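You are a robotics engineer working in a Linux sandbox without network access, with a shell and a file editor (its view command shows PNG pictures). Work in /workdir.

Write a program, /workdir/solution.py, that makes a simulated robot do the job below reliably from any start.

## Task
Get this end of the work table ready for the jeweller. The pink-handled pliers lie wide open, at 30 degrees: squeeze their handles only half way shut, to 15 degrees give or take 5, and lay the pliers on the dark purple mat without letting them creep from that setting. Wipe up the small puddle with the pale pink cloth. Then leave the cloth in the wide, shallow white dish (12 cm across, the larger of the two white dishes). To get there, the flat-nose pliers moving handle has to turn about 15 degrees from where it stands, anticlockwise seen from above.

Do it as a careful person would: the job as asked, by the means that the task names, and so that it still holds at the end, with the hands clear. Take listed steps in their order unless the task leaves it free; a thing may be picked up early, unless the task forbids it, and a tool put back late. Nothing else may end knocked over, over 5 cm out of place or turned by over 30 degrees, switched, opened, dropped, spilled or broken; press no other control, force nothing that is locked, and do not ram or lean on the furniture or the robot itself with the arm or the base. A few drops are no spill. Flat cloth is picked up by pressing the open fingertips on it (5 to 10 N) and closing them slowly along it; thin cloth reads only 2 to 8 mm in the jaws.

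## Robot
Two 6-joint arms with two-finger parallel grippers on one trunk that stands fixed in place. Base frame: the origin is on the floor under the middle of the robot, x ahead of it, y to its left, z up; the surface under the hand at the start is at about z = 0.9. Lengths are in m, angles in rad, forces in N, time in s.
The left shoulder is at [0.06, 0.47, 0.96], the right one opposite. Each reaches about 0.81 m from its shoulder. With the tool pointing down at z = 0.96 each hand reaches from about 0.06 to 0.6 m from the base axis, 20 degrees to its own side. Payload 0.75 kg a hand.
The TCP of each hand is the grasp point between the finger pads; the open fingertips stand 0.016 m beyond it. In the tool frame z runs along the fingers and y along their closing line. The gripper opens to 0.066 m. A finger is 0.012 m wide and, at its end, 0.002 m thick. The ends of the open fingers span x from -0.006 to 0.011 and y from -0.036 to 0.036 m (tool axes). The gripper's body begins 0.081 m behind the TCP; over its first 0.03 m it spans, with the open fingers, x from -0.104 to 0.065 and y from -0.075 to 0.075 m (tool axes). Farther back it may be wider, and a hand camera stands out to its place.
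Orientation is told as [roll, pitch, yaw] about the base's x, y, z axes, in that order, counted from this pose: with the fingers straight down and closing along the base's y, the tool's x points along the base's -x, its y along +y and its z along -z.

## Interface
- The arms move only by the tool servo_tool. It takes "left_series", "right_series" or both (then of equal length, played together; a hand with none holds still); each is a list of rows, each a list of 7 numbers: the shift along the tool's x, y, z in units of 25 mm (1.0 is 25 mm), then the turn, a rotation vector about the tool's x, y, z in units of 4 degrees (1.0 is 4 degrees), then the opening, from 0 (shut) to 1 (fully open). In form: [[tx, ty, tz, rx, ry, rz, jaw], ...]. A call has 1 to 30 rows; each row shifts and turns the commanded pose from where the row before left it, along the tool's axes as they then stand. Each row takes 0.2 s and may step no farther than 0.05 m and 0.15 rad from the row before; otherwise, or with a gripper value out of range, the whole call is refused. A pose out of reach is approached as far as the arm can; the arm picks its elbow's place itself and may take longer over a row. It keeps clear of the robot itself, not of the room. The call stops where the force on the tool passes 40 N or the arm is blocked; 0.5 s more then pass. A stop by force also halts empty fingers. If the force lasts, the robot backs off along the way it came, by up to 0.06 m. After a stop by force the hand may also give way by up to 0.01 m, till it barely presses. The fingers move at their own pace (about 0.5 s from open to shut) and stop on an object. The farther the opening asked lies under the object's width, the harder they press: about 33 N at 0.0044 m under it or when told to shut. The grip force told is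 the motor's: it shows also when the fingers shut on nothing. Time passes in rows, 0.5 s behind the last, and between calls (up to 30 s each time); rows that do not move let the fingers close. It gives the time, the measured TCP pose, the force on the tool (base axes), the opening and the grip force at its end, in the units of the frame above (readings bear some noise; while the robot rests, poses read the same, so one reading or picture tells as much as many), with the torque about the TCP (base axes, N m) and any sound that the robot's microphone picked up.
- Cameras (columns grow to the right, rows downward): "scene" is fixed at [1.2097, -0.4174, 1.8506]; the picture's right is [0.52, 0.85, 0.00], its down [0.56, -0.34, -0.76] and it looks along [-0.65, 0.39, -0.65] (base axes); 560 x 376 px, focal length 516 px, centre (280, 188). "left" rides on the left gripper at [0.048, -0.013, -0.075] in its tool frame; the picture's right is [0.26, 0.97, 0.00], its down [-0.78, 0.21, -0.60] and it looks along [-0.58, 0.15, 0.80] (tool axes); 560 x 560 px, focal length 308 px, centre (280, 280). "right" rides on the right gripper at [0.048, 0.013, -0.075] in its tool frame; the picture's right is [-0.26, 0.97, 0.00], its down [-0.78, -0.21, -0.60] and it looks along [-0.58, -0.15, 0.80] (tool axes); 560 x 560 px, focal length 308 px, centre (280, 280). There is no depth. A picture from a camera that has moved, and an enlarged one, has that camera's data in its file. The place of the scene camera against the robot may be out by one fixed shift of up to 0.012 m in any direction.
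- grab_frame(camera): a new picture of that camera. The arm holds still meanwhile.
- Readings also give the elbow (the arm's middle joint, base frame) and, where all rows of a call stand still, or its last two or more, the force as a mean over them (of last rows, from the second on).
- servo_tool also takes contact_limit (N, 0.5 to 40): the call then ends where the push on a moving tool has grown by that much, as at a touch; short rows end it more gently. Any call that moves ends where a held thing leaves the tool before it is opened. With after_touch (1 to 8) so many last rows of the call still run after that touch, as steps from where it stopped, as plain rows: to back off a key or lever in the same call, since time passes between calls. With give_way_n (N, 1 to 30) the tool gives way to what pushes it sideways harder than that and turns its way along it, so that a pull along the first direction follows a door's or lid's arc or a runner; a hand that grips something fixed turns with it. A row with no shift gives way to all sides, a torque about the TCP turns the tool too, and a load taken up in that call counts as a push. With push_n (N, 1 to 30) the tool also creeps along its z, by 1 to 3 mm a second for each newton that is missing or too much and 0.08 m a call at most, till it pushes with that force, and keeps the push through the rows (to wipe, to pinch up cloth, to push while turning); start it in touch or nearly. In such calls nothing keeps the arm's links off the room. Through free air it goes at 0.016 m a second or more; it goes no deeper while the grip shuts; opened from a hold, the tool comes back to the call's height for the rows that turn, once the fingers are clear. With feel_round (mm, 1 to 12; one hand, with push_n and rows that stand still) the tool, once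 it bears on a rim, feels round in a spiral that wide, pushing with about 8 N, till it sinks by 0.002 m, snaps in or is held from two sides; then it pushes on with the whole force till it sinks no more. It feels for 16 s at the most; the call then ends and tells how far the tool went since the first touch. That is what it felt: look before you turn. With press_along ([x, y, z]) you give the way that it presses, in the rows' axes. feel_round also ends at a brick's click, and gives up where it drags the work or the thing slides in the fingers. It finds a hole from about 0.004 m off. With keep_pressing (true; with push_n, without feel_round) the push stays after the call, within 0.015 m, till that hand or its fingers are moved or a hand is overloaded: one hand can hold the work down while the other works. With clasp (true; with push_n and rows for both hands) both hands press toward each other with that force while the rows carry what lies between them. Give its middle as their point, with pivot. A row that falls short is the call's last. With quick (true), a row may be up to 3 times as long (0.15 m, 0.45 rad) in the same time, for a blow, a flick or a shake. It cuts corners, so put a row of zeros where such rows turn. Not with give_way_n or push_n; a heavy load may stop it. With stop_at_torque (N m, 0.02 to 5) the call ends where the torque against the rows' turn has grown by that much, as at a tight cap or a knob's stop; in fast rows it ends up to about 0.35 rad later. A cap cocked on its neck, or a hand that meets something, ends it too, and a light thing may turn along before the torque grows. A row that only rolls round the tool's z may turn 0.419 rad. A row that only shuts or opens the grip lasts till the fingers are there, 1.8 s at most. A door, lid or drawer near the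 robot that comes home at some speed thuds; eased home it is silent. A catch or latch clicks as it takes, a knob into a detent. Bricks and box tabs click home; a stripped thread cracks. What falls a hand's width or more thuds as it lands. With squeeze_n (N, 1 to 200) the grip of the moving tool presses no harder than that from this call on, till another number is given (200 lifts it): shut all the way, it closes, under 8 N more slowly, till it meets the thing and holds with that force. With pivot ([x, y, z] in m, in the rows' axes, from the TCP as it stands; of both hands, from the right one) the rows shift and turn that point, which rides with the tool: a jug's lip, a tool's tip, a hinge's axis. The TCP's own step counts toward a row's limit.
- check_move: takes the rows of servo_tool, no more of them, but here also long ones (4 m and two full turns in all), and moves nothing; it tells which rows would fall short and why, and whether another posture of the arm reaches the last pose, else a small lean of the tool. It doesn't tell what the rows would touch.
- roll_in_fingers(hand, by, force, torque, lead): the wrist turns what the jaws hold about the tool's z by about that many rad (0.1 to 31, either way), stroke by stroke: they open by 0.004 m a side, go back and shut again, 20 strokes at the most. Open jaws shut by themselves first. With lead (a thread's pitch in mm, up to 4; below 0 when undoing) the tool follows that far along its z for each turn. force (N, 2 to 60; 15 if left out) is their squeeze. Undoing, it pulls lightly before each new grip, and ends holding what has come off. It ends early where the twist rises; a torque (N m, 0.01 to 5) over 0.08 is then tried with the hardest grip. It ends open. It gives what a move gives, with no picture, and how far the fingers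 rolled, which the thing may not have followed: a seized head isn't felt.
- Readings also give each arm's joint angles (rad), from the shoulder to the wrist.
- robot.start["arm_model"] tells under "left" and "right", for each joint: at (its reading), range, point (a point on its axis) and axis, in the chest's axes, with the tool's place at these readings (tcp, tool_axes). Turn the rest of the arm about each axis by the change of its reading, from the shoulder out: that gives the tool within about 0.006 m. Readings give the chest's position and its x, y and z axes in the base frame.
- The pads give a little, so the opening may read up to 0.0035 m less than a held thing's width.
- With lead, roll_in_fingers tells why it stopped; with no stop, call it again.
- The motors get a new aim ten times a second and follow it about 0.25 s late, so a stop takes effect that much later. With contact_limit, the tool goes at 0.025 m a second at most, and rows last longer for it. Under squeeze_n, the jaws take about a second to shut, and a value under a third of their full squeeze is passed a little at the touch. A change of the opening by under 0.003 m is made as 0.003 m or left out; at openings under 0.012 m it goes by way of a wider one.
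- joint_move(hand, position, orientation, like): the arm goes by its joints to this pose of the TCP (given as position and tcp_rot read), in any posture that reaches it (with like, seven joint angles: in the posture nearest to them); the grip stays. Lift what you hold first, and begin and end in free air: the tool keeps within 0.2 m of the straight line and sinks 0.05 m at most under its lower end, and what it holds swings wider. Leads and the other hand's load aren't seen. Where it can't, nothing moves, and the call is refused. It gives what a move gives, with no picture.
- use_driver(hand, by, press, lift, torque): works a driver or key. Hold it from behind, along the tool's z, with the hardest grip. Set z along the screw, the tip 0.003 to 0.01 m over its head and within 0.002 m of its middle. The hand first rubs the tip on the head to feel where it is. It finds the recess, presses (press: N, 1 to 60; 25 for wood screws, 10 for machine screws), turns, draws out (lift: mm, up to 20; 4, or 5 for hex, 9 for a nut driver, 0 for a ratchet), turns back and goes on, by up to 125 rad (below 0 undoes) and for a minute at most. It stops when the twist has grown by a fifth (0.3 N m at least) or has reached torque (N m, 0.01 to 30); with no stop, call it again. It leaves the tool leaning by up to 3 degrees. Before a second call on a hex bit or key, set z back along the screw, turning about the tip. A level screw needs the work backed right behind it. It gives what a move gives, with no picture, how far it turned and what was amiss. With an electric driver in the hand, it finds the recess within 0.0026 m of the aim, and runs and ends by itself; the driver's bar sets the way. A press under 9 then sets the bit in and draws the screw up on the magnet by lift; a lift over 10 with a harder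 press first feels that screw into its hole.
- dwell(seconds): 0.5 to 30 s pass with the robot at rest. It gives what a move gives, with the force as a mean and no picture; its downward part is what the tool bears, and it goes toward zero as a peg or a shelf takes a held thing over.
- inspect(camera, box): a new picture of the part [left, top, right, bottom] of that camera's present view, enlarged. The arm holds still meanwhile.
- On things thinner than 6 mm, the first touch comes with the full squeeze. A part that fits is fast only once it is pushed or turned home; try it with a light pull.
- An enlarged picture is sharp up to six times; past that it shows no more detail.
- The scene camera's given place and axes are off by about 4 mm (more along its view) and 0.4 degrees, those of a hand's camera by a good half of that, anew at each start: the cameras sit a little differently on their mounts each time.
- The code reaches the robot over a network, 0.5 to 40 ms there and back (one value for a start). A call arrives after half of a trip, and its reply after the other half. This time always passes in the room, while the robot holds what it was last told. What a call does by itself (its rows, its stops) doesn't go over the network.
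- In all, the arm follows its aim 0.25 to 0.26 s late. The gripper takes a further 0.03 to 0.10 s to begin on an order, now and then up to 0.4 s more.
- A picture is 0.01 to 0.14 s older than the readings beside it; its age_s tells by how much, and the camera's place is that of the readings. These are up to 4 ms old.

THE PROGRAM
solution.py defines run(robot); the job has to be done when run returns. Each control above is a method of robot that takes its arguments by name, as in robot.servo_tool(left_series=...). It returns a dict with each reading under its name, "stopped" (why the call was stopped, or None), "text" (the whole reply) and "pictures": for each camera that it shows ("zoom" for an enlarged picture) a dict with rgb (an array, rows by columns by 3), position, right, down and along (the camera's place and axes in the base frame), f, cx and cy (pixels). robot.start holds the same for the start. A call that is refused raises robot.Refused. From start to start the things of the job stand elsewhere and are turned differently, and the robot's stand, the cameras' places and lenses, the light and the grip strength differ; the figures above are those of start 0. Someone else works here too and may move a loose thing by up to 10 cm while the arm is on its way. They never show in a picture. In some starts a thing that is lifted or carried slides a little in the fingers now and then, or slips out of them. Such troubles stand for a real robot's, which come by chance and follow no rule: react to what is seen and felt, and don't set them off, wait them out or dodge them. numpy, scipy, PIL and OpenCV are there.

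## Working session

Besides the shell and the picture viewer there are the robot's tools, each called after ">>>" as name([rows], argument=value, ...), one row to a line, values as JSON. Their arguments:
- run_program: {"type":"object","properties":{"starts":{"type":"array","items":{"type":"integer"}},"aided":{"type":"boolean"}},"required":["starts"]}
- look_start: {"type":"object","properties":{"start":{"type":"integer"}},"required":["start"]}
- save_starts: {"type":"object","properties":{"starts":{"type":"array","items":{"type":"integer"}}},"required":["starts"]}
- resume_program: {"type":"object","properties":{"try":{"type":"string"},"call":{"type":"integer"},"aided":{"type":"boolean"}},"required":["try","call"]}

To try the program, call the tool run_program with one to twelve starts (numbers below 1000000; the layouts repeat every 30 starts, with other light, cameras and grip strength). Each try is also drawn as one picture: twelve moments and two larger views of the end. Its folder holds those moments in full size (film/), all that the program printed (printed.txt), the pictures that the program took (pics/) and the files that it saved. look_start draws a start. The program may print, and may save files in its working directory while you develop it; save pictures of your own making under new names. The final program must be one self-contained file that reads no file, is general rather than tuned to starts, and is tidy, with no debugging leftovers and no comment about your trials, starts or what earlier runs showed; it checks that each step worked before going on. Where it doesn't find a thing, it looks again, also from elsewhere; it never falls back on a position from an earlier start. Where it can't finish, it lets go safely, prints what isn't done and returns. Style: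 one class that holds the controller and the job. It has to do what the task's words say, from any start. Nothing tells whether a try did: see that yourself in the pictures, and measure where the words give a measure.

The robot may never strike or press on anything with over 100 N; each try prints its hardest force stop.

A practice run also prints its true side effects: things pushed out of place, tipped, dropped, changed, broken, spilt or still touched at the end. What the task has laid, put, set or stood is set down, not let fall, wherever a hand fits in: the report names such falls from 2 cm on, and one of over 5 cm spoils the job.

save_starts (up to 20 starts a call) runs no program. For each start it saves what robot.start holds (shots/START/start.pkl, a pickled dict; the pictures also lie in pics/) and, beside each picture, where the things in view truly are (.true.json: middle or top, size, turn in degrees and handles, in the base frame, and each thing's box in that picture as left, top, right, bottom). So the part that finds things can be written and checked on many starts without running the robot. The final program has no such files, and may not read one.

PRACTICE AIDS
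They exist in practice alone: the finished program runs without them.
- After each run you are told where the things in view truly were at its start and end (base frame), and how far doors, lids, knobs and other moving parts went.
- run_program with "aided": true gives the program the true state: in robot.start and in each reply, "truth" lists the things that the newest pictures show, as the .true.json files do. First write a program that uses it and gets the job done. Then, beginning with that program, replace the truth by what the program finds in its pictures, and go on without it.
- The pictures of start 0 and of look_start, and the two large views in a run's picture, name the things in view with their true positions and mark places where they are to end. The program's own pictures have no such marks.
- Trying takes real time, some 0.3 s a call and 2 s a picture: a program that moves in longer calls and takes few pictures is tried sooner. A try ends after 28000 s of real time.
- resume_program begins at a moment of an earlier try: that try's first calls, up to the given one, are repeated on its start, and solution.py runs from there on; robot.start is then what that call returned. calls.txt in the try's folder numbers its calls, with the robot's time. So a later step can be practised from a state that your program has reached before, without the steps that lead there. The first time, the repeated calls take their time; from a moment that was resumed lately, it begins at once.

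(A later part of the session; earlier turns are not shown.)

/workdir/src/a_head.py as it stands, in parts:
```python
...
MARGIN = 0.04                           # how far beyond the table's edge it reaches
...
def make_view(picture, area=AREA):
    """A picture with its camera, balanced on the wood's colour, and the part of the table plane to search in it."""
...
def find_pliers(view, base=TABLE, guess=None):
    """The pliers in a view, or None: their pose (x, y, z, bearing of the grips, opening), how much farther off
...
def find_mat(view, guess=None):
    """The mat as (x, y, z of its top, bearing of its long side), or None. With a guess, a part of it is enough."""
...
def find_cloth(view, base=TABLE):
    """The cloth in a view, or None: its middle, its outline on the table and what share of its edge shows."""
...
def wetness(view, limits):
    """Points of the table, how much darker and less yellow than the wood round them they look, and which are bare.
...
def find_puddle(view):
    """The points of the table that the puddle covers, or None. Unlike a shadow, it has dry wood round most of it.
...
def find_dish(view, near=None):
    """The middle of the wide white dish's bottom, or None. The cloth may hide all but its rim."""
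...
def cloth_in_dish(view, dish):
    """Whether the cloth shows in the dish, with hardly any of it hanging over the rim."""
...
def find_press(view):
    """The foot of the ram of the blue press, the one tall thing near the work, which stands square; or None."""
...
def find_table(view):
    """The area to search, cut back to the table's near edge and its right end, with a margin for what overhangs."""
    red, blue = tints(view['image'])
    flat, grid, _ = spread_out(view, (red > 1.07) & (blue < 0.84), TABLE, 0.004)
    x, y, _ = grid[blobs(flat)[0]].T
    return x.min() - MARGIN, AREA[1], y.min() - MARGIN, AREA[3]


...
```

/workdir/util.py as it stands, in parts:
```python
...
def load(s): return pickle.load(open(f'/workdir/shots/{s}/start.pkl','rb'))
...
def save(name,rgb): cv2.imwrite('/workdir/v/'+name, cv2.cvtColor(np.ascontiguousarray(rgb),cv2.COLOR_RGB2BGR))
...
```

```bash
cd /workdir && ls shots | wc -l && cat > t65.py <<'E'
# the scene finders on artificially brighter and darker pictures
import glob,sys,cv2,json,numpy as np,util
from multiprocessing import Pool
exec(open('src/a_head.py').read())
def pic(f):
    p=json.load(open(f[:-3]+'json')); p={k:(np.array(v) if isinstance(v,list) else v) for k,v in p.items()}
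    p['rgb']=cv2.cvtColor(cv2.imread(f),cv2.COLOR_BGR2RGB); return p
def wood(rgb):
    c=rgb[::4,::4].reshape(-1,3).astype(float); r,g,b=c.T; return np.median(c[(r>1.13*b)&(g>1.09*b)&(r>.98*g)&(r>90)],0)
def finds(S,Z,E,g):
    G=lambda P:dict(P,rgb=np.clip(P['rgb']*g,0,255).astype(np.uint8))
    area=find_table(make_view(G(S))); s,z,e=(make_view(G(P),area) for P in (S,Z,E))
    o={}
    p=find_pliers(s); o['pl']=p and p['pose'][:2]
    m=find_mat(s); o['mat']=None if m is None else m[:2]
    p=find_press(s); o['press']=None if p is None else p[:2]
    p=find_puddle(z); o['pud']=None if p is None else p.mean(0)[:2]
    d=find_dish(s); o['dish']=None if d is None else d[:2]
    c=find_cloth(dict(s,area=np.array([area[0]+MARGIN,.78,area[2]+MARGIN,.44]))); o['cloth']=c and c['middle'][:2]
    if d is not None:
        d2=find_dish(e,d); o['in']=np.zeros(2) if d2 is not None and cloth_in_dish(e,d2) else None
    else: o['in']=None
    return o
def one(d):
    S=pic(d+'/pics/008_scene.png'); Z=pic(d+'/pics/009_zoom.png'); E=pic(sorted(glob.glob(d+'/pics/*_zoom.png'))[-3]); w=wood(Z['rgb'])
    ref=finds(S,Z,E,1.0); s=d[-4:]+f" g{w[1]:.0f} missing {[k for k in ref if ref[k] is None]}"
    for t in (125,225,240,255):
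        o=finds(S,Z,E,t/w[1])
        s+=f' | {t}: '+' '.join(k+('-' if o[k] is None else f"{np.linalg.norm(o[k]-ref[k])*1000:.0f}") for k in ref if ref[k] is not None and (o[k] is None or np.linalg.norm(o[k]-ref[k])>.008))
    return s
with Pool(2) as p: print('\n'.join(p.map(one,[d for d in sorted(glob.glob('runs/04[45]_start*')) if '1053' not in d])))
E
timeout 570 python3 t65.py
```

```text
110
1040 g207 missing [] | 125:  | 225:  | 240: dish- in- | 255: dish- in-
1041 g216 missing [] | 125:  | 225:  | 240: dish- in- | 255: dish- in-
1042 g174 missing [] | 125:  | 225:  | 240:  | 255: dish- in-
1043 g206 missing ['pud', 'in'] | 125:  | 225:  | 240: dish- | 255: dish-
1044 g183 missing [] | 125:  | 225:  | 240: pud- dish- in- | 255: pud40 dish- in-
1045 g206 missing [] | 125:  | 225:  | 240: pud- dish- in- | 255: pud- dish- in-
1046 g185 missing [] | 125:  | 225: pud- | 240: pud- cloth11 in- | 255: pud148 dish- in-
1047 g198 missing [] | 125:  | 225:  | 240: pud- in- | 255: pud72 dish- in-
1048 g177 missing [] | 125:  | 225:  | 240: dish- in- | 255: pud76 dish- in-
1049 g202 missing ['dish', 'in'] | 125:  | 225:  | 240:  | 255: pud91
1050 g182 missing ['pud'] | 125:  | 225:  | 240: dish- in- | 255: mat- dish- in-
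1051 g208 missing [] | 125:  | 225:  | 240: pud- dish- in- | 255: pud257 dish- in-
1052 g192 missing [] | 125:  | 225:  | 240:  | 255: dish- in-
1054 g215 missing [] | 125:  | 225:  | 240: dish- in- | 255: pud65 dish- in-
1055 g205 missing [] | 125:  | 225:  | 240: dish- in- | 255: dish- in-
1056 g201 missing ['dish', 'in'] | 125:  | 225: pud- | 240: pud- | 255: pud46
1057 g193 missing ['pud'] | 125:  | 225:  | 240: in- | 255: dish- in-
1058 g185 missing [] | 125:  | 225: pud- | 240: pud- in- | 255: pud72 dish- in-
1059 g209 missing ['dish', 'in'] | 125:  | 225:  | 240:  | 255: pud14
```

```bash
cd /workdir && python3 - <<'E'
import glob,cv2,numpy as np
W={}
for f in glob.glob('shots/*/pics/000_scene.png')+glob.glob('runs/*/pics/000_scene.png'):
    s=int(f.split('/')[1].split('start')[-1])
    c=cv2.imread(f)[::4,::4,::-1].reshape(-1,3).astype(float); r,g,b=c.T
    W[s]=np.median(c[(r>1.13*b)&(g>1.09*b)&(r>.98*g)&(r>90)],0)
g=np.array([w[1] for w in W.values()]); print(len(g),g.mean(),g.std(),np.sort(g)[-8:],np.sort(g)[:4]); print([(s,W[s].tolist()) for s in sorted(W,key=lambda s:-W[s][1])[:6]])
E
cat > t66.py <<'E'
import glob,sys,cv2,json,numpy as np,util
exec(open('src/a_head.py').read())
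def pic(f):
    p=json.load(open(f[:-3]+'json')); p={k:(np.array(v) if isinstance(v,list) else v) for k,v in p.items()}
    p['rgb']=cv2.cvtColor(cv2.imread(f),cv2.COLOR_BGR2RGB); return p
def wood(rgb):
    c=rgb[::4,::4].reshape(-1,3).astype(float); r,g,b=c.T; return np.median(c[(r>1.13*b)&(g>1.09*b)&(r>.98*g)&(r>90)],0)
ims=[]
for d in ['044_start1040','044_start1045','045_start1051']:
    Z=pic(f'runs/{d}/pics/009_zoom.png'); Z['rgb']=np.clip(Z['rgb']*(240/wood(Z['rgb'])[1]),0,255).astype(np.uint8); v=make_view(Z)
    grid,wet,bare=wetness(v,(.3,.7,-.25,.25))
    ims+=[Z['rgb'],np.clip(v['image'],0,255).astype(np.uint8),cv2.resize(np.dstack([np.clip(wet*2000,0,255),np.clip(wet*2000,0,255),~bare*255]).astype(np.uint8),(470,376))]
util.save('a.png',util.grid(ims,3))
E
python3 t66.py
```

```text
170 190.93823529411765 13.845917102713887 [217. 219. 220. 221. 223. 225. 227. 235.] [152. 157. 159. 161.]
[(58, [254.0, 235.0, 178.0]), (9, [254.0, 227.0, 174.0]), (66, [254.0, 225.0, 174.0]), (62, [252.0, 223.0, 172.0]), (107, [245.0, 221.0, 177.0]), (1009, [254.0, 220.0, 176.0])]
```

View /workdir/v/a.png

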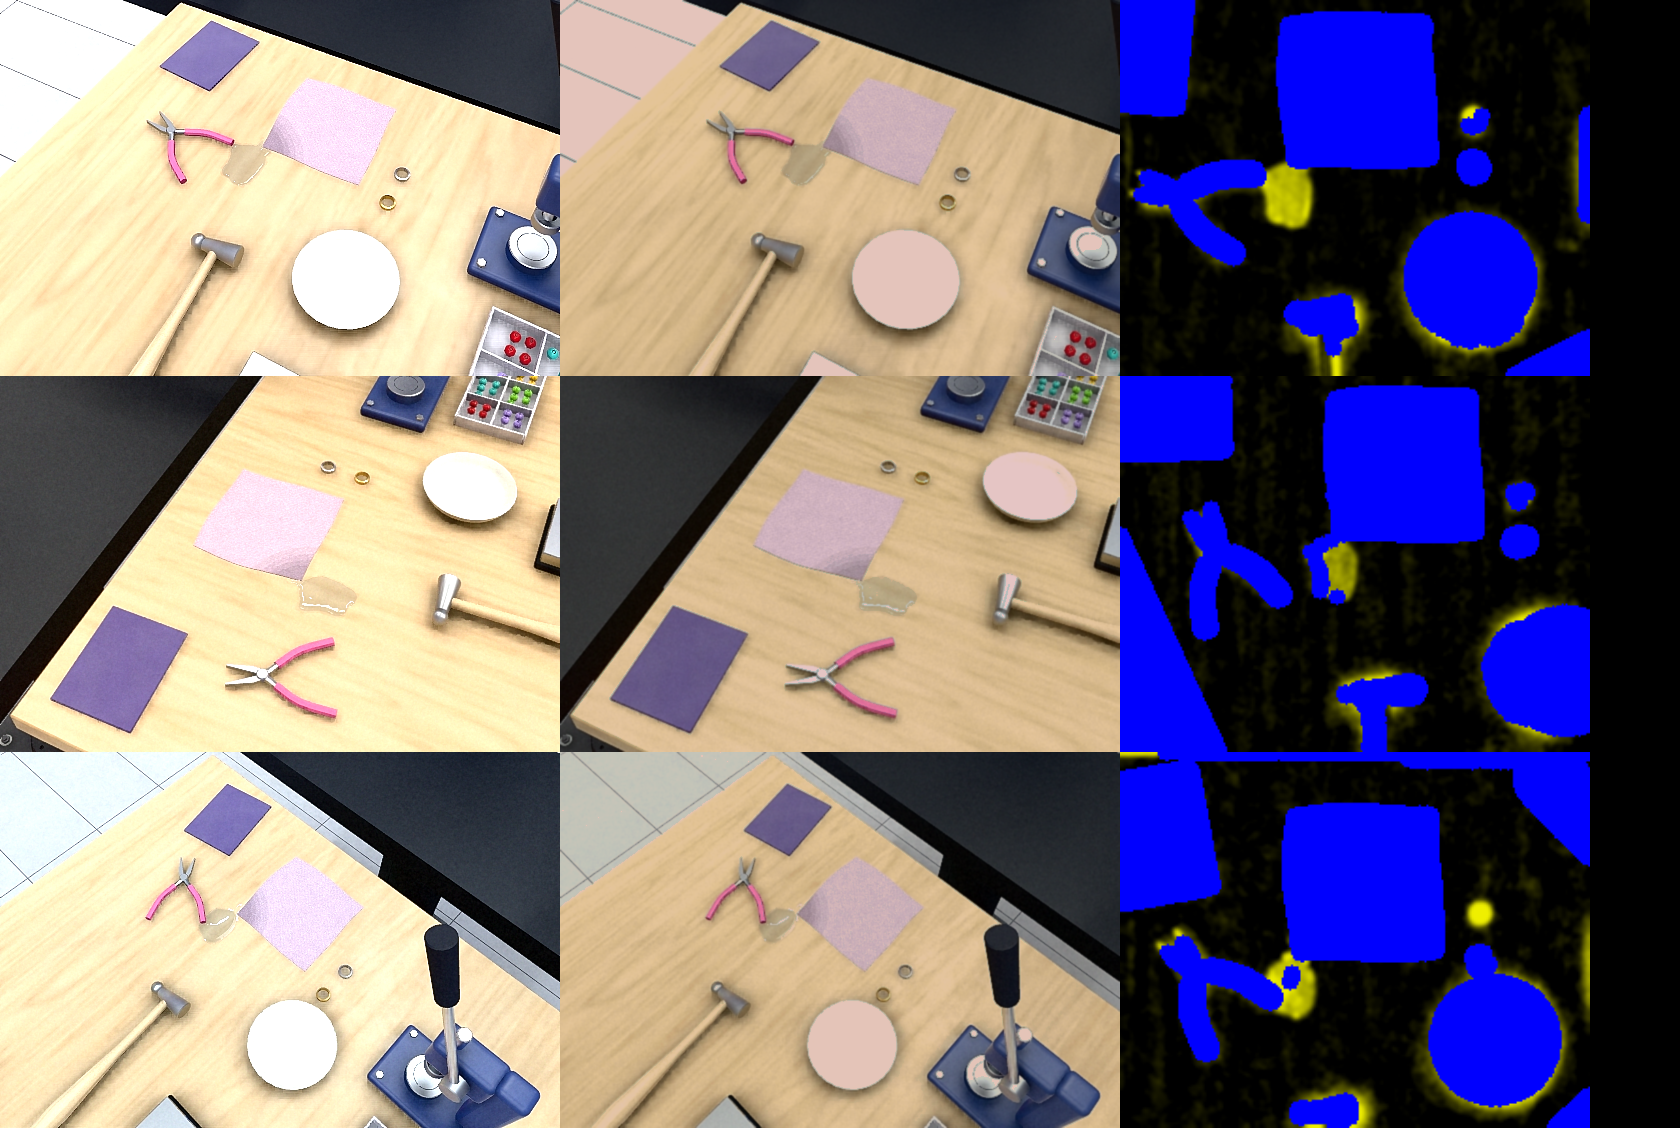

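```bash
cd /workdir && grep -n "def make_view" -A48 src/a_head.py && cat t65.py
```

```text
228:def make_view(picture, area=AREA):
229-    """A picture with its camera, balanced on the wood's colour, and the part of the table plane to search in it."""
230-    axes = np.stack([picture[name] for name in ('right', 'down', 'along')], 1)
231-    view = {'position': np.array(picture['position'], float), 'axes': turn(rotvec(axes)), 'f': picture['f'],
232-            'centre': np.array([picture['cx'], picture['cy']]) - 0.5, 'area': area}
233-    image = cv2.GaussianBlur(picture['rgb'].astype(np.float32), (0, 0), 0.7)
234-    rows, columns = np.mgrid[0:image.shape[0]:4, 0:image.shape[1]:4]
235-    x, y, _ = np.moveaxis(onto_plane(view, np.stack([columns, rows], -1), TABLE), -1, 0)
236-    colours = image[::4, ::4][(x > area[0]) & (x < area[1]) & (y > area[2]) & (y < area[3])]
237-    r, g, b = colours.T
238-    woody = colours[(r > 1.13 * b) & (g > 1.09 * b) & (r > 0.98 * g) & (r > 90)]
239-    if len(woody) > 100:
240-        # A bright picture cuts off the red. That of wood and cloth is then reckoned from the green,
241-        # that of the grips from the blue.
242-        wood, uncut = np.median(woody, 0), woody[woody[:, 0] < 248]
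243-        redness = np.median(uncut[:, 0] / uncut[:, 1]) if len(uncut) > 100 else WOOD[0] / WOOD[1]
244-        r, g, b = cv2.split(image)
245-        cut = (r > 250) & ((g < 243) | (b < 0.85 * g) | (wood[1] > 238))
246-        grips = (r > 245) & (r > 1.25 * g) & (b > 1.15 * g)
247-        image[cut, 0] = np.maximum(r, redness * g)[cut]
248-        image *= WOOD / [wood[0] if wood[0] < 248 else max(wood[0], redness * wood[1]), wood[1], wood[2]]
249-        image[grips, 0] = np.maximum(image[grips, 0], 1.45 * image[grips, 2])
250-    view['image'] = image
251-    view['hidden'] = grow(grow(image.max(2) < 58, -1), 5).astype(np.uint8)
252-    return view
253-
254-
255-def pinkness(image):
256-    """Red over green, as on the grips; red things with no blue in them don't count."""
257-    r, g, b = cv2.split(image)
258-    return np.where(b > 0.9 * g, r - g, np.minimum(r - g, 35))
259-
260-
261-def find_pliers(view, base=TABLE, guess=None):
262-    """The pliers in a view, or None: their pose (x, y, z, bearing of the grips, opening), how much farther off
263-    they are by their size than the view's pose says, how well they fit and what share of them shows."""
264-    z = base + PLIERS_HALF_HEIGHT
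265-    if guess is None:
266-        cell, half = 0.002, 50
267-        grid = plane_grid(view['area'], cell, z)
268-        image, seen = from_above(view, grid)
269-        pink = np.clip((pinkness(image) - 50) / 30, 0, 1)
270-        evidence = np.pad((pink - 0.3) * seen, half).astype(np.float32)
271-        best = 25
272-        for opening in np.radians([0, 10, 20, 30]):
273-            for angle in np.radians(np.arange(0, 360, 8)):
274-                shape = np.zeros((2 * half + 1,) * 2, np.float32)
275-                for line in grip_lines(np.array([0, 0, 0, angle, opening])):
276-                    cv2.polylines(shape, [np.round(line[:, 1::-1] / cell + half).astype(np.int32)], False, 1, 3)
# the scene finders on artificially brighter and darker pictures
import glob,sys,cv2,json,numpy as np,util
from multiprocessing import Pool
exec(open('src/a_head.py').read())
def pic(f):
    p=json.load(open(f[:-3]+'json')); p={k:(np.array(v) if isinstance(v,list) else v) for k,v in p.items()}
    p['rgb']=cv2.cvtColor(cv2.imread(f),cv2.COLOR_BGR2RGB); return p
def wood(rgb):
    c=rgb[::4,::4].reshape(-1,3).astype(float); r,g,b=c.T; return np.median(c[(r>1.13*b)&(g>1.09*b)&(r>.98*g)&(r>90)],0)
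def finds(S,Z,E,g):
    G=lambda P:dict(P,rgb=np.clip(P['rgb']*g,0,255).astype(np.uint8))
    area=find_table(make_view(G(S))); s,z,e=(make_view(G(P),area) for P in (S,Z,E))
    o={}
    p=find_pliers(s); o['pl']=p and p['pose'][:2]
    m=find_mat(s); o['mat']=None if m is None else m[:2]
    p=find_press(s); o['press']=None if p is None else p[:2]
    p=find_puddle(z); o['pud']=None if p is None else p.mean(0)[:2]
    d=find_dish(s); o['dish']=None if d is None else d[:2]
    c=find_cloth(dict(s,area=np.array([area[0]+MARGIN,.78,area[2]+MARGIN,.44]))); o['cloth']=c and c['middle'][:2]
    if d is not None:
        d2=find_dish(e,d); o['in']=np.zeros(2) if d2 is not None and cloth_in_dish(e,d2) else None
    else: o['in']=None
    return o
def one(d):
    S=pic(d+'/pics/008_scene.png'); Z=pic(d+'/pics/009_zoom.png'); E=pic(sorted(glob.glob(d+'/pics/*_zoom.png'))[-3]); w=wood(Z['rgb'])
    ref=finds(S,Z,E,1.0); s=d[-4:]+f" g{w[1]:.0f} missing {[k for k in ref if ref[k] is None]}"
    for t in (125,225,240,255):
        o=finds(S,Z,E,t/w[1])
        s+=f' | {t}: '+' '.join(k+('-' if o[k] is None else f"{np.linalg.norm(o[k]-ref[k])*1000:.0f}") for k in ref if ref[k] is not None and (o[k] is None or np.linalg.norm(o[k]-ref[k])>.008))
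    return s
with Pool(2) as p: print('\n'.join(p.map(one,[d for d in sorted(glob.glob('runs/04[45]_start*')) if '1053' not in d])))
```

```bash
cd /workdir && cat final.py && wc -l src/*.py && cat src/a_head.py
```

```text
"""Build the final solution.py: the sources without their logging lines."""
import re
text=''.join(open(f'/workdir/src/{n}.py').read() for n in ('a_head','b_core','c_pliers','d_cloth','e_job'))
text=''.join(l for l in text.splitlines(True) if not re.match(r'\s*(self\.log\(|show\(self|self\.ckpt\()',l))
open('/workdir/solution.py','w').write(text)
compile(text,'solution.py','exec')
print(len(text.splitlines()),'lines; longest',max(map(len,text.splitlines())))
  625 src/a_head.py
  414 src/b_core.py
  276 src/c_pliers.py
  195 src/d_cloth.py
   55 src/dev.py
   69 src/e_job.py
 1634 total
"""Half shut the pliers and lay them on the mat, wipe up the puddle, leave the cloth in the dish.

All places are kept in the frame of a table map made from the scene camera. The hands' cameras are
matched to that map, which tells how far each hand truly stands from where its motors say it is.
"""
import heapq

import cv2
import numpy as np
from scipy import ndimage
from scipy.spatial.transform import Rotation

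TABLE = 0.9
AREA = (0.2, 0.86, -0.56, 0.6)          # the part of the table plane that is searched: x and y limits
MARGIN = 0.04                           # how far beyond the table's edge it reaches
MIDDLE = np.array([0.47, 0.0, TABLE])   # the middle of what the hands reach
REACH = (0.7, 0.36)                     # no hand can work on the table beyond this x or y
UP = np.array([0.0, 0.0, 1.0])
WOOD = np.array([215.0, 185.0, 140.0], np.float32)   # every picture is balanced to this wood colour

# The robot.
HANDS = ('left', 'right')
DOWN = np.diag([-1.0, 1.0, -1.0])
OPENING = 0.066
JAW_STEP = 0.0031                       # the least change of the opening that the fingers follow
TIP = 0.016                             # fingertips beyond the TCP
PAD = np.array([0.002, 0.0, 0.011])     # middle of the part of the pads that meets a grip lying on the table
PAD_EDGE = np.array([0.008, 0.0, 0.012])   # its edge on the camera's side
STRETCH = 0.59                          # shoulder to wrist, at most
# Balls (x, y, z, radius) that hold the gripper, in the tool's frame.
HAND_BALLS = np.array([[0, 0.045, -0.105, 0.04], [0, -0.045, -0.105, 0.04], [0.035, 0.04, -0.095, 0.033],
                       [0.035, -0.04, -0.095, 0.033], [-0.075, 0, -0.105, 0.035], [-0.06, 0, -0.145, 0.035],
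                       [0.008, 0.04, -0.05, 0.028], [0.008, -0.04, -0.05, 0.028], [0, 0, -0.155, 0.045]])

# The pliers: the middle line of one grip when they are shut, from the pivot toward the grip's end.
GRIP_LINE = np.array([[18.5, 8.4], [30.0, 13.8], [44.0, 19.3], [58.0, 21.4], [87.6, 22.2]]) / 1000
GRIP_HALF_WIDTH = 0.0043
# The middle of a grip's bend (x, y), and the bearing at which it lies between the pads.
HOLD = np.array([0.0447, 0.016, 0.232])
PLIERS_HALF_HEIGHT = 0.005
HALF_SHUT = np.radians(15)
LEEWAY = np.radians(3.2)                # of the five degrees allowed, what may be used up as seen by a camera
CARRY = 0.033                           # how high over the table they are carried

MAT = np.array([0.13, 0.10, 0.004])
CLOTH = 0.147
HANG = 0.125                            # height of the fingertips at which the pinched cloth hangs clear of the dish
FOLD = 0.013                            # how far toward the arm the middle of a cloth hangs that was pinched up flat
WET = 0.028                             # the least wetness, as measured below, of a wet place
DROPS = 10                              # so many wet points, 2 mm apart, are no more than a drop or two
DISH_RADIUS, DISH_HEIGHT = 0.061, 0.021

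# The ring press, from the foot of its ram: its blue boxes (base, column, head) and rods of balls that hold all of it.
PRESS_BOXES = np.array([[[-0.05, -0.055, 0], [0.05, 0.1, 0.018]], [[-0.018, 0.052, 0], [0.018, 0.092, 0.185]],
                        [[-0.019, -0.02, 0.125], [0.019, 0.09, 0.185]]])
PRESS_RODS = np.array([[[0, 0.072, 0.02, 0.028], [0, 0.072, 0.165, 0.028]], [[0, 0, 0.02, 0.03], [0, 0, 0.165, 0.028]],
                       [[0.03, 0.025, 0.162, 0.012], [0.03, -0.063, 0.405, 0.016]]])


def other(hand):
    return HANDS[1 - HANDS.index(hand)]


def turn(vector):
    return Rotation.from_rotvec(vector).as_matrix()


def rotvec(matrix):
    return Rotation.from_matrix(matrix).as_rotvec()


def wrap(angle):
    return (angle + np.pi) % (2 * np.pi) - np.pi


def heading(angle):
    return np.array([np.cos(angle), np.sin(angle), 0.0])


def bearing(vector):
    return float(np.arctan2(vector[1], vector[0]))


def unit(vector):
    return vector / (np.linalg.norm(vector, axis=-1, keepdims=True) + 1e-12)


def at_height(point, z):
    return np.array([point[0], point[1], z])


def aim(yaw, lean=0.0, toward=0.0):
    """Tool axes: pointing down and turned by yaw, then with the fingertips swung toward a bearing."""
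    return turn(lean * heading(toward - np.pi / 2)) @ turn(yaw * UP) @ DOWN


def swing_and_yaw(axes):
    """The lean (a level rotation vector) and the yaw that make up these tool axes."""
    side = np.cross(-UP, axes[:, 2])
    swing = unit(side) * np.arctan2(np.linalg.norm(side), -axes[2, 2])
    return swing, bearing(-(turn(-swing) @ axes)[:, 0])


def project(view, points):
    """Pixel coordinates (pixel middles are whole numbers) and depth of points in a view."""
    local = (np.asarray(points, float) - view['position']) @ view['axes']
    depth = local[..., 2]
    return local[..., :2] / np.maximum(depth, 1e-3)[..., None] * view['f'] + view['centre'], depth


def onto_plane(view, pixels, z):
    """Where the rays of these pixels meet the level plane at height z."""
    flat = (np.asarray(pixels, float) - view['centre']) / view['f']
    rays = np.concatenate([flat, np.ones_like(flat[..., :1])], -1) @ view['axes'].T
    return view['position'] + rays * ((z - view['position'][2]) / np.minimum(rays[..., 2:], -1e-3))


def plane_grid(limits, cell, z):
    xs, ys = np.arange(limits[0], limits[1], cell), np.arange(limits[2], limits[3], cell)
    x, y = np.meshgrid(xs, ys, indexing='ij')
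    return np.stack([x, y, np.full_like(x, z)], -1)


def around(point, reach):
    return (point[0] - reach, point[0] + reach, point[1] - reach, point[1] + reach)


def from_above(view, grid, steepness=0.3):
    """The view resampled on a level grid, and where that is really seen (not hidden by the black robot)."""
    pixels, depth = project(view, grid)
    height, width = view['image'].shape[:2]
    u, v = (np.clip(pixels[..., k], -9, 2000).astype(np.float32) for k in (0, 1))
    seen = (depth > 0.02) & (u > 1) & (u < width - 2) & (v > 1) & (v < height - 2)
    seen &= cv2.remap(view['hidden'], u, v, cv2.INTER_NEAREST) == 0
    seen &= unit(view['position'] - grid)[..., 2] > steepness
    return cv2.remap(view['image'], u, v, cv2.INTER_LINEAR) * seen[..., None], seen


def blur(values, sigma, mask=None):
    """Gaussian blur; with a mask, the mean of the masked values only."""
    values = values.astype(np.float32)
    if mask is None:
        return cv2.GaussianBlur(values, (0, 0), sigma)
    weight = mask.astype(np.float32)
    total = cv2.GaussianBlur(weight, (0, 0), sigma) + 1e-6
    if values.ndim == 3:
        weight, total = weight[..., None], total[..., None]
    return cv2.GaussianBlur(values * weight, (0, 0), sigma) / total


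def grow(mask, cells):
    """Widen a mask by so many cells, or narrow it if the number is negative."""
    disc = cv2.getStructuringElement(cv2.MORPH_ELLIPSE, (2 * abs(cells) + 1,) * 2)
    return (cv2.dilate if cells > 0 else cv2.erode)(mask.astype(np.uint8), disc) > 0


def pattern(image, seen):
    """The fine pattern of a picture of the table, free of its brightness and contrast."""
    r, g, b = cv2.split(np.log(image + 8))
    layers = cv2.merge([(r + g + b) / 3, 2 * (r - b), 2 * g - r - b])
    band = blur(layers, 1.5, seen) - blur(layers, 4.5, seen)
    strength = np.sqrt(blur((band ** 2).sum(2), 6, seen) + 0.006 ** 2)
    return band * (seen / strength)[..., None].astype(np.float32)


def grip_lines(pliers):
    """The middle lines of the two grips for pliers given as (x, y, z, bearing of the grips, opening)."""
    lines = []
    for side in (1, -1):
        line = np.c_[GRIP_LINE * [1, side], np.zeros(len(GRIP_LINE))]
        lines.append(pliers[:3] + line @ turn((pliers[3] + side * pliers[4] / 2) * UP).T)
    return lines


def tube(line):
    """An eight-sided tube as thick as a grip along a level line, as a list of convex pieces."""
    angles = np.arange(8)[:, None] * np.pi / 4 + np.pi / 8
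    wide, high = np.array([GRIP_HALF_WIDTH, PLIERS_HALF_HEIGHT]) / np.cos(np.pi / 8)
    across = np.cross(UP, unit(np.gradient(line, axis=0)))
    rings = [p + wide * np.cos(angles) * a + high * np.sin(angles) * UP for p, a in zip(line, across)]
    return [np.vstack(pair) for pair in zip(rings, rings[1:])]


def grip_solids(pliers):
    return [piece for line in grip_lines(pliers) for piece in tube(line)]


def shank_solids(pliers):
    return [piece for line in grip_lines(pliers) for piece in tube(np.array([pliers[:3], line[0]]))]


def outline(view, solids, corner, shape):
    """How much of each pixel in a window of the view these convex solids cover."""
    canvas = np.zeros((shape[0] * 3, shape[1] * 3), np.uint8)
    for solid in solids:
        pixels = np.clip((project(view, solid)[0] - corner) * 3 + 1, -9000, 9000)
        cv2.fillConvexPoly(canvas, cv2.convexHull(np.round(pixels * 16).astype(np.int32)), 255, cv2.LINE_8, 4)
    return cv2.resize(canvas, shape[::-1], interpolation=cv2.INTER_AREA).astype(np.float32) / 255


def fit_outline(view, cover, seen, solids_of, guess, spread, blurs):
    """Adjust the parameters of a shape till its outline matches a soft mask; gives them and the overlap."""
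    pixels = project(view, np.vstack(solids_of(guess)))[0]
    margin = int(4 * blurs[0] + 6)
    low = np.clip(pixels.min(0) - margin, 0, cover.shape[::-1]).astype(int)
    high = np.clip(pixels.max(0) + margin, 0, cover.shape[::-1]).astype(int)
    if (high - low).min() < 12:
        return guess, 0.0
    cover, seen = (a[low[1]:high[1], low[0]:high[0]] for a in (cover, seen))
    nudges = np.diag(spread) / 15
    state = np.array(guess, float)

    def drawn(parameters):
        return outline(view, solids_of(parameters), low, cover.shape) * seen

    for sigma in blurs:
        for _ in range(3):
            miss = blur(cover * seen - drawn(state), sigma).ravel()
            slopes = np.stack([blur(drawn(state + d) - drawn(state - d), sigma).ravel() * 7.5 for d in nudges], 1)
            step = np.linalg.solve(slopes.T @ slopes + 0.3 * np.eye(len(state)),
                                   slopes.T @ miss - 0.3 * (state - guess) / spread)
            state += np.clip(step, -1, 1) * spread
    model = drawn(state)
    near = grow(model > 0.3, 4) & seen
    return state, float(np.minimum(model, cover)[near].sum() / (np.maximum(model, cover)[near].sum() + 20))


def make_view(picture, area=AREA):
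    """A picture with its camera, balanced on the wood's colour, and the part of the table plane to search in it."""
    axes = np.stack([picture[name] for name in ('right', 'down', 'along')], 1)
    view = {'position': np.array(picture['position'], float), 'axes': turn(rotvec(axes)), 'f': picture['f'],
            'centre': np.array([picture['cx'], picture['cy']]) - 0.5, 'area': area}
    image = cv2.GaussianBlur(picture['rgb'].astype(np.float32), (0, 0), 0.7)
    rows, columns = np.mgrid[0:image.shape[0]:4, 0:image.shape[1]:4]
    x, y, _ = np.moveaxis(onto_plane(view, np.stack([columns, rows], -1), TABLE), -1, 0)
    colours = image[::4, ::4][(x > area[0]) & (x < area[1]) & (y > area[2]) & (y < area[3])]
    r, g, b = colours.T
    woody = colours[(r > 1.13 * b) & (g > 1.09 * b) & (r > 0.98 * g) & (r > 90)]
    if len(woody) > 100:
        # A bright picture cuts off the red. That of wood and cloth is then reckoned from the green,
        # that of the grips from the blue.
        wood, uncut = np.median(woody, 0), woody[woody[:, 0] < 248]
        redness = np.median(uncut[:, 0] / uncut[:, 1]) if len(uncut) > 100 else WOOD[0] / WOOD[1]
        r, g, b = cv2.split(image)
        cut = (r > 250) & ((g < 243) | (b < 0.85 * g) | (wood[1] > 238))
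        grips = (r > 245) & (r > 1.25 * g) & (b > 1.15 * g)
        image[cut, 0] = np.maximum(r, redness * g)[cut]
        image *= WOOD / [wood[0] if wood[0] < 248 else max(wood[0], redness * wood[1]), wood[1], wood[2]]
        image[grips, 0] = np.maximum(image[grips, 0], 1.45 * image[grips, 2])
    view['image'] = image
    view['hidden'] = grow(grow(image.max(2) < 58, -1), 5).astype(np.uint8)
    return view


def pinkness(image):
    """Red over green, as on the grips; red things with no blue in them don't count."""
    r, g, b = cv2.split(image)
    return np.where(b > 0.9 * g, r - g, np.minimum(r - g, 35))


def find_pliers(view, base=TABLE, guess=None):
    """The pliers in a view, or None: their pose (x, y, z, bearing of the grips, opening), how much farther off
    they are by their size than the view's pose says, how well they fit and what share of them shows."""
    z = base + PLIERS_HALF_HEIGHT
    if guess is None:
        cell, half = 0.002, 50
        grid = plane_grid(view['area'], cell, z)
        image, seen = from_above(view, grid)
        pink = np.clip((pinkness(image) - 50) / 30, 0, 1)
        evidence = np.pad((pink - 0.3) * seen, half).astype(np.float32)
        best = 25
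        for opening in np.radians([0, 10, 20, 30]):
            for angle in np.radians(np.arange(0, 360, 8)):
                shape = np.zeros((2 * half + 1,) * 2, np.float32)
                for line in grip_lines(np.array([0, 0, 0, angle, opening])):
                    cv2.polylines(shape, [np.round(line[:, 1::-1] / cell + half).astype(np.int32)], False, 1, 3)
                _, score, _, (j, i) = cv2.minMaxLoc(cv2.matchTemplate(evidence, shape, cv2.TM_CCORR))
                if score > best:
                    best, guess = score, np.r_[grid[i, j], angle, opening]
        if guess is None:
            return None
    pink = pinkness(view['image'])
    covered = outline(view, grip_solids(guess), np.zeros(2), pink.shape) > 0.5
    if covered.sum() < 20:
        return None
    level = max(np.percentile(pink[grow(covered, 4)], 90), 70)
    cover = np.clip((pink - (level + 30) / 2) / (0.6 * (level - 30)) + 0.5, 0, 1)
    sight = guess[:3] - view['position']
    per_mm = view['f'] / np.linalg.norm(sight) / 1000

    def pliers_of(state):
        return np.r_[view['position'] + (at_height(state, z) - view['position']) * state[2], state[3:]]

    state, seen = np.r_[guess[:2], 1.0, guess[3:]], view['hidden'] == 0
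    for blurs in ([max(1.0, 3 * per_mm), max(0.8, 1.5 * per_mm)], [max(0.7, 0.7 * per_mm)]):
        state, overlap = fit_outline(view, cover, seen, lambda s: grip_solids(pliers_of(s)), state,
                                     np.array([0.006, 0.006, 0.04, 0.15, 0.15]), blurs)
        # Seen from the jaws' side, the steel shanks hide the near ends of the grips.
        if (pliers_of(state)[:3] - view['position']) @ heading(state[3]) > 0:
< truncated lines 314-351 >
...ttern(chart, charted)
        known_slopes = np.gradient(known, cell, axis=(0, 1))
        smooth = dict(view, image=blur(view['image'], 0.35 * cell * view['f'] / height))
        if cell == 0.004:
            span = int(search / cell)
            scores = cv2.matchTemplate(np.pad(known, ((span, span), (span, span), (0, 0))),
                                       pattern(*flat(smooth)), cv2.TM_CCORR)
            total[3:5] = (np.array(np.unravel_index(scores.argmax(), scores.shape)) - span) * cell
        for _ in range(rounds):
            smooth = shifted(dict(prior, image=smooth['image']), total[:3], total[3:])
            image, seen = flat(smooth)
            both = grow(seen & charted, -3)
            if both.sum() < 200:
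                return prior, 0.0
            own = pattern(image, seen)
            agree, own_power, known_power = cv2.split(blur(
                cv2.merge([(own * known).sum(2), (own ** 2).sum(2), (known ** 2).sum(2)]), 7, both))
            likeness = np.clip(agree / np.sqrt(own_power * known_power + 1e-6), 0, 1)[both]
            rays = grid[both] - smooth['position']
            weight = likeness * unit(rays)[:, 2] ** 2
            # How a seen point slides on the table as the camera turns and shifts.
            moves = np.stack([np.cross(axis, rays) for axis in np.eye(3)]
                             + [np.broadcast_to(axis, rays.shape) for axis in np.eye(3)], -1)
            slides = moves[:, :2] - (rays[:, :2] / rays[:, 2:])[..., None] * moves[:, 2:]
            own_slopes = np.gradient(own, cell, axis=(0, 1))
            slopes = np.stack([(a + b)[both] / 2 for a, b in zip(own_slopes, known_slopes)], -1)
            jacobian = ((slopes @ slides) * weight[:, None, None]).reshape(-1, 6)
            miss = ((own - known)[both] * weight[:, None]).ravel()
            pull = np.array([300.0] * 3 + [3000.0] * 3)
            total += 1.3 * np.linalg.solve(jacobian.T @ jacobian + np.diag(pull), jacobian.T @ miss - pull * total)
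    return shifted(prior, total[:3], total[3:]), float(np.average(likeness, weights=unit(rays)[:, 2] ** 4))


def mount_error(view, width):
    """How far a hand's camera (posed in the tool's frame) is from its given place, told by the open fingertips."""
    rows, columns = np.nonzero(view['image'].max(2) < 95)
    dark = np.c_[columns, rows]
    slopes, misses = [], []
    for side in (-1, 1):
        tip = np.array([0.008, side * (width / 2 + 0.0013), 0.015])
        expected = project(view, tip)[0]
        slope = (project(view, tip + 0.001 * np.eye(3))[0] - expected).T
        near = dark[np.linalg.norm(dark - expected, axis=1) < 30]
        if len(near) < 100:
            return None
        found = near[np.argsort(near @ slope @ [1, 0, 1])[-20:]].mean(0)
        if np.linalg.norm(found - expected) > 22:
            return None
        slopes.append(slope)
        misses.append(found - expected)
    return -np.linalg.lstsq(np.vstack(slopes), np.concatenate(misses), rcond=None)[0] / 1000


def span_across_grips(opening, along):
    """How wide the pliers are across their grips, so far behind the pivot."""
    line = grip_lines(np.array([0, 0, 0, 0, opening]))[0]
    edge = line + GRIP_HALF_WIDTH * np.cross(UP, unit(np.gradient(line, axis=0)))
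    return 2 * float(np.interp(along, edge[:, 0], edge[:, 1]))


def box(low, high):
    return np.array([[x, y, z] for x in (low[0], high[0]) for y in (low[1], high[1]) for z in (low[2], high[2])])


def blobs(mask):
    """The connected parts of a mask, the largest first."""
    labels, count = ndimage.label(mask)
    sizes = ndimage.sum(mask, labels, range(1, count + 1))
    return [labels == index + 1 for index in np.argsort(sizes)[::-1][:8]]


def tints(image):
    """Red over green and blue over green, which shade leaves nearly alone."""
    r, g, b = cv2.split(image + 4)
    return r / g, b / g


def cloth_colour(image):
    red, blue = tints(image)
    return (red > 1.07) & (red < 1.4) & (blue > 0.94) & (blue < 1.03 * red) & (image[..., 1] > 60)


def grip_or_mat_colour(image):
    red, blue = tints(image)
    return grow((pinkness(image) > 55) | (blue > 1.15) & (red > 1.0), 1)


def spread_out(view, mask, z, cell=0.002):
    """A mask of a view laid on the level plane at height z, cleared of specks; also its grid and what is seen."""
    grid = plane_grid(view['area'], cell, z)
    flat, seen = from_above(dict(view, image=cv2.merge([mask.astype(np.float32)] * 3)), grid)
    return grow(grow(flat[..., 0] > 0.5, -2), 2), grid, seen


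def blurs_for(view, point):
    per_mm = view['f'] / np.linalg.norm(view['position'] - point) / 1000
    return [max(1.5, 5 * per_mm), max(0.8, 1.5 * per_mm)]


def find_mat(view, guess=None):
    """The mat as (x, y, z of its top, bearing of its long side), or None. With a guess, a part of it is enough."""
    red, blue = tints(view['image'])
    sure = (blue > 1.22) & (blue > 1.08 * red) & (red > 1.0)
    purple = np.clip((blue - 1.03) / 0.3 + 0.5, 0, 1) * grow(sure, 3)
    flat, grid, _ = spread_out(view, sure, TABLE + MAT[2])
    parts = blobs(grow(grow(flat, 6), -6))
    share = parts[0].sum() * 0.002 ** 2 / (MAT[0] * MAT[1]) if parts else 0.0
    if not (0.6 if guess is None else 0.2) < share < 1.5:
        return None
    (x, y), _, angle = cv2.minAreaRect(grid[parts[0]][:, :2].astype(np.float32))
    if guess is None:
        starts = [[x, y, np.radians(angle + quarter)] for quarter in (0, 90)]
    else:
        starts = [guess[[0, 1, 3]]] + [[x, y, guess[3] + turned] for turned in (0, 0.6, -0.6)]
    blurs = blurs_for(view, [x, y, TABLE])
    steel = (purple < 0.5) & (red - blue < 0.1) & grow(sure, int(2 * blurs[0]))
    seen = (view['hidden'] == 0) & ~grow(pinkness(view['image']) > 60, 2) & ~steel
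    slab = box(-MAT / 2, MAT / 2)
    best, mat = 0.75, None
    for state in np.array(starts):
        for sigmas in ([1.5 * blurs[0]], blurs):
            state, overlap = fit_outline(view, purple, seen,
                                         lambda s: [at_height(s, TABLE + MAT[2] / 2) + slab @ turn(s[2] * UP).T],
                                         state, np.array([0.012, 0.012, 0.15]), sigmas)
        fit = np.array([state[0], state[1], TABLE + MAT[2], state[2]])
        score = overlap * (inside_mat(fit, grid[parts[0]]) > -0.004).mean()
        if score > best:
            best, mat = score + 0.02, fit
        if best > 0.95:
            break
    return mat


def find_cloth(view, base=TABLE):
    """The cloth in a view, or None: its middle, its outline on the table and what share of its edge shows."""
    mask, z = cloth_colour(view['image']), base
    for _ in range(2):
        flat, grid, seen = spread_out(view, mask, z)
        parts = blobs(grow(grow(flat, 6), -6))
        if not parts or parts[0].sum() * 0.002 ** 2 < 0.07 * CLOTH ** 2:
            return None
        hull = cv2.convexHull(grid[parts[0]][:, :2].astype(np.float32))
        moments = cv2.moments(hull)
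        # The less table it covers, the higher it is heaped.
        z = base + 0.025 * np.clip(1.3 - 1.5 * moments['m00'] / CLOTH ** 2, 0, 1)
    edge = grow(parts[0], 3) & ~parts[0]
    return {'middle': np.array([moments['m10'] / moments['m00'], moments['m01'] / moments['m00'], base]),
            'outline': hull[:, 0], 'shown': seen[edge].mean(), 'height': 2 * (z - base)}


def cloth_overlap(view, cloth):
    """How well a view agrees with the outline that the cloth had in an earlier one."""
    flat, grid, seen = spread_out(dict(view, area=around(cloth['middle'], 0.14)), cloth_colour(view['image']),
                                  cloth['middle'][2] + cloth['height'] / 2)
    seen &= (grid[..., 0] > view['area'][0] + MARGIN) & (grid[..., 1] > view['area'][2] + MARGIN)
    corners = np.round((cloth['outline'] - grid[0, 0, :2])[:, ::-1] / 0.002).astype(np.int32)
    expected = cv2.fillConvexPoly(np.zeros(flat.shape, np.uint8), corners, 1) > 0
    return (flat & expected & seen).sum() / (((flat | expected) & seen).sum() + 1)


def wetness(view, limits):
    """Points of the table, how much darker and less yellow than the wood round them they look, and which are bare.
    The grain, which is darker and more yellow, cancels out."""
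    grid = plane_grid(limits, 0.002, TABLE)
    image, seen = from_above(view, grid)
    red, blue = tints(image)
    woody = seen & (red > 1.03) & (red < 1.3) & (blue > 0.66) & (blue < 0.92)
    glints = seen & (image[..., 1] > WOOD[1]) & (red < 1.1) & (blue > 0.8) & (blue < 1.02)
    glints &= ~grow(grow(glints & ~woody, -4), 8)
    bare = grow(woody | glints, -4)
    level = np.log(blue) - 0.4 * np.log(image[..., 1] + 4)
    dry = bare & ~grow(level - blur(level, 20, bare) > 0.03, 2)
    return grid, blur(np.minimum(level - blur(level, 12, dry), 0.12), 1.0, bare) * bare, bare


def find_puddle(view):
    """The points of the table that the puddle covers, or None. Unlike a shadow, it has dry wood round most of it.
    The table's right end is left out, as the shaded wooden side below it looks wet."""
    near, far, right, left = view['area']
    grid, wet, bare = wetness(view, (near + 0.05, min(far, REACH[0]), right + 0.14, min(left, REACH[1])))
    best, points = 0.6, None
    for level in (WET, 1.7 * WET):
        dry = np.pad(bare & (wet < 0.7 * level), 7)
        for part in blobs(grow(grow(grow(wet > level, 3), -8), 5)):
            border = grow(np.pad(part, 7), 7) & ~grow(np.pad(part, 7), 3)
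            area = part.sum() * 0.002 ** 2
            even = (wet[part] > 0.9 * level).mean() * (1 - 0.5 * (wet[part] > 0.119).mean())
            score = dry[border].mean() * even * min(1.0, area / 0.0016) ** 2 * (area < 0.008)
            if score > best:
                best, points = score, grid[part]
    return points


def find_drops(view, middle):
    """The points that are still wet round a place on the table; None if the place doesn't show well."""
    grid, wet, bare = wetness(view, around(middle, 0.15))
    distance = np.linalg.norm(grid - middle, axis=-1)
    if bare[distance < 0.04].mean() < 0.85:
        return None
    return grid[grow(grow(wet > 1.2 * WET, -1), 1) & (distance < 0.08)]


def dish_solid(x, y, scale=1.0):
    ring = np.array([heading(angle) for angle in np.arange(24) * np.pi / 12]) * DISH_RADIUS * scale
    return [x, y, TABLE] + np.vstack([ring + DISH_HEIGHT * UP, 0.65 * ring])


def find_dish(view, near=None):
    """The middle of the wide white dish's bottom, or None. The cloth may hide all but its rim."""
    red, blue = tints(view['image'])
    white = (red < 1.09) & (blue > 0.85) & (blue < 1.08) & (view['image'][..., 1] > 70)
    view = dict(view, hidden=view['hidden'] | grow(grow(cloth_colour(view['image']), -2), 6))
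    flat, grid, seen = spread_out(view, white, TABLE + DISH_HEIGHT, 0.002)
    radii = np.hypot(*np.mgrid[-42:43, -42:43]) * 0.002 / DISH_RADIUS
    evidence = np.where(flat, 1.0, -1.0) * seen
    rim, outside = (cv2.filter2D(evidence, -1, ring / ring.sum(), borderType=cv2.BORDER_CONSTANT)
                    for ring in (abs(radii - 0.8) < 0.15, abs(radii - 1.22) < 0.12))
    scores = (rim - outside) * (rim > 0.15) * (grid[..., 0] < REACH[0] + 0.03)
    if near is not None:
        scores *= np.linalg.norm((grid - near)[..., :2], axis=-1) < 0.125
    best, dish = 0.88, None
    for _ in range(3):
        spot = grid[np.unravel_index(scores.argmax(), scores.shape)]
        if scores.max() < 0.6:
            break
        scores *= np.linalg.norm(grid - spot, axis=-1) > 0.06
        state, overlap = fit_outline(view, white.astype(np.float32), view['hidden'] == 0, lambda s: [dish_solid(*s)],
                                     np.r_[spot[:2], 1.0], np.array([0.01, 0.01, 0.06]), blurs_for(view, spot))
        if overlap > best and abs(state[2] - 1) < 0.12 and np.linalg.norm(state[:2] - spot[:2]) < 0.015:
            best, dish = overlap, np.array([state[0], state[1], TABLE + 0.004])
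    return dish


def cloth_in_dish(view, dish):
    """Whether the cloth shows in the dish, with hardly any of it hanging over the rim."""
    cloth = find_cloth(view, dish[2])
    if cloth is None or np.linalg.norm(cloth['middle'] - dish) > 0.035:
        return False
    solid = dish_solid(*dish[:2], 1.1)
    room = outline(view, [np.vstack([solid, solid[24:] + 0.06 * UP])], np.zeros(2), view['hidden'].shape) > 0.5
    parts = [part for part in blobs(grow(grow(cloth_colour(view['image']), -1), 1)) if (part & room).any()]
    return bool(parts) and room[np.any(parts, axis=0)].mean() > 0.92


def find_press(view):
    """The foot of the ram of the blue press, the one tall thing near the work, which stands square; or None."""
    red, blue = tints(view['image'])
    cover = ((blue > 1.45 * red) & (red < 1.0) & (view['image'] @ [-1, 0, 1] > 22)).astype(np.float32)
    inner = np.vstack([box(*np.linspace(low, high, 7)[[k, -1 - k]]) for low, high in PRESS_BOXES for k in (1, 2)])
    spots = plane_grid(np.add(view['area'], [0.1, 0, 0.1, 0]), 0.008, TABLE).reshape(-1, 1, 3)
    pixels, depth = project(view, spots + inner)
    u, v = (np.clip(pixels[..., k], -9, 2000).astype(np.float32) for k in (0, 1))
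    scores = (cv2.remap(blur(cover, 2), u, v, cv2.INTER_LINEAR) * (depth > 0.05)).mean(1)
    if scores.max() < 0.42:
        return None
    spot = spots[scores.argmax(), 0]
    state, overlap = fit_outline(view, cover, (cover > 0) | (view['hidden'] == 0) & (abs(red - blue) > 0.15),
                                 lambda s: [at_height(s, TABLE) + box(*limits) for limits in PRESS_BOXES],
                                 spot[:2], np.array([0.012, 0.012]), blurs_for(view, spot))
    return at_height(state, TABLE) if overlap > 0.55 else None


def find_table(view):
    """The area to search, cut back to the table's near edge and its right end, with a margin for what overhangs."""
    red, blue = tints(view['image'])
    flat, grid, _ = spread_out(view, (red > 1.07) & (blue < 0.84), TABLE, 0.004)
    x, y, _ = grid[blobs(flat)[0]].T
    return x.min() - MARGIN, AREA[1], y.min() - MARGIN, AREA[3]


def find_room(view, shoulders):
    """A bare place for the heaped cloth that both arms reach as easily as may be."""
    red, blue = tints(view['image'])
    woody = (red > 1.03) & (blue > 0.66) & (blue < 0.88)
    bare, grid, _ = spread_out(view, woody | grow(cloth_colour(view['image']), 3), TABLE)
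    room = ndimage.distance_transform_edt(np.pad(bare, 1))[1:-1, 1:-1] * 0.002
    reach = np.max([np.linalg.norm(grid - shoulder, axis=-1) for shoulder in shoulders], 0)
    cost = reach + 4 * np.maximum(0.08 - room, 0)
    return grid[np.unravel_index(cost.argmin(), cost.shape)]


def inside_mat(mat, points):
    """How far points lie inside the mat's edge (below zero: outside)."""
    local = (np.asarray(points)[..., :3] - mat[:3]) @ turn(mat[3] * UP)
    return (MAT[:2] / 2 - np.abs(local[..., :2])).min(-1)


def pliers_middle(pliers):
    return pliers[:3] + 0.022 * heading(pliers[3])
```

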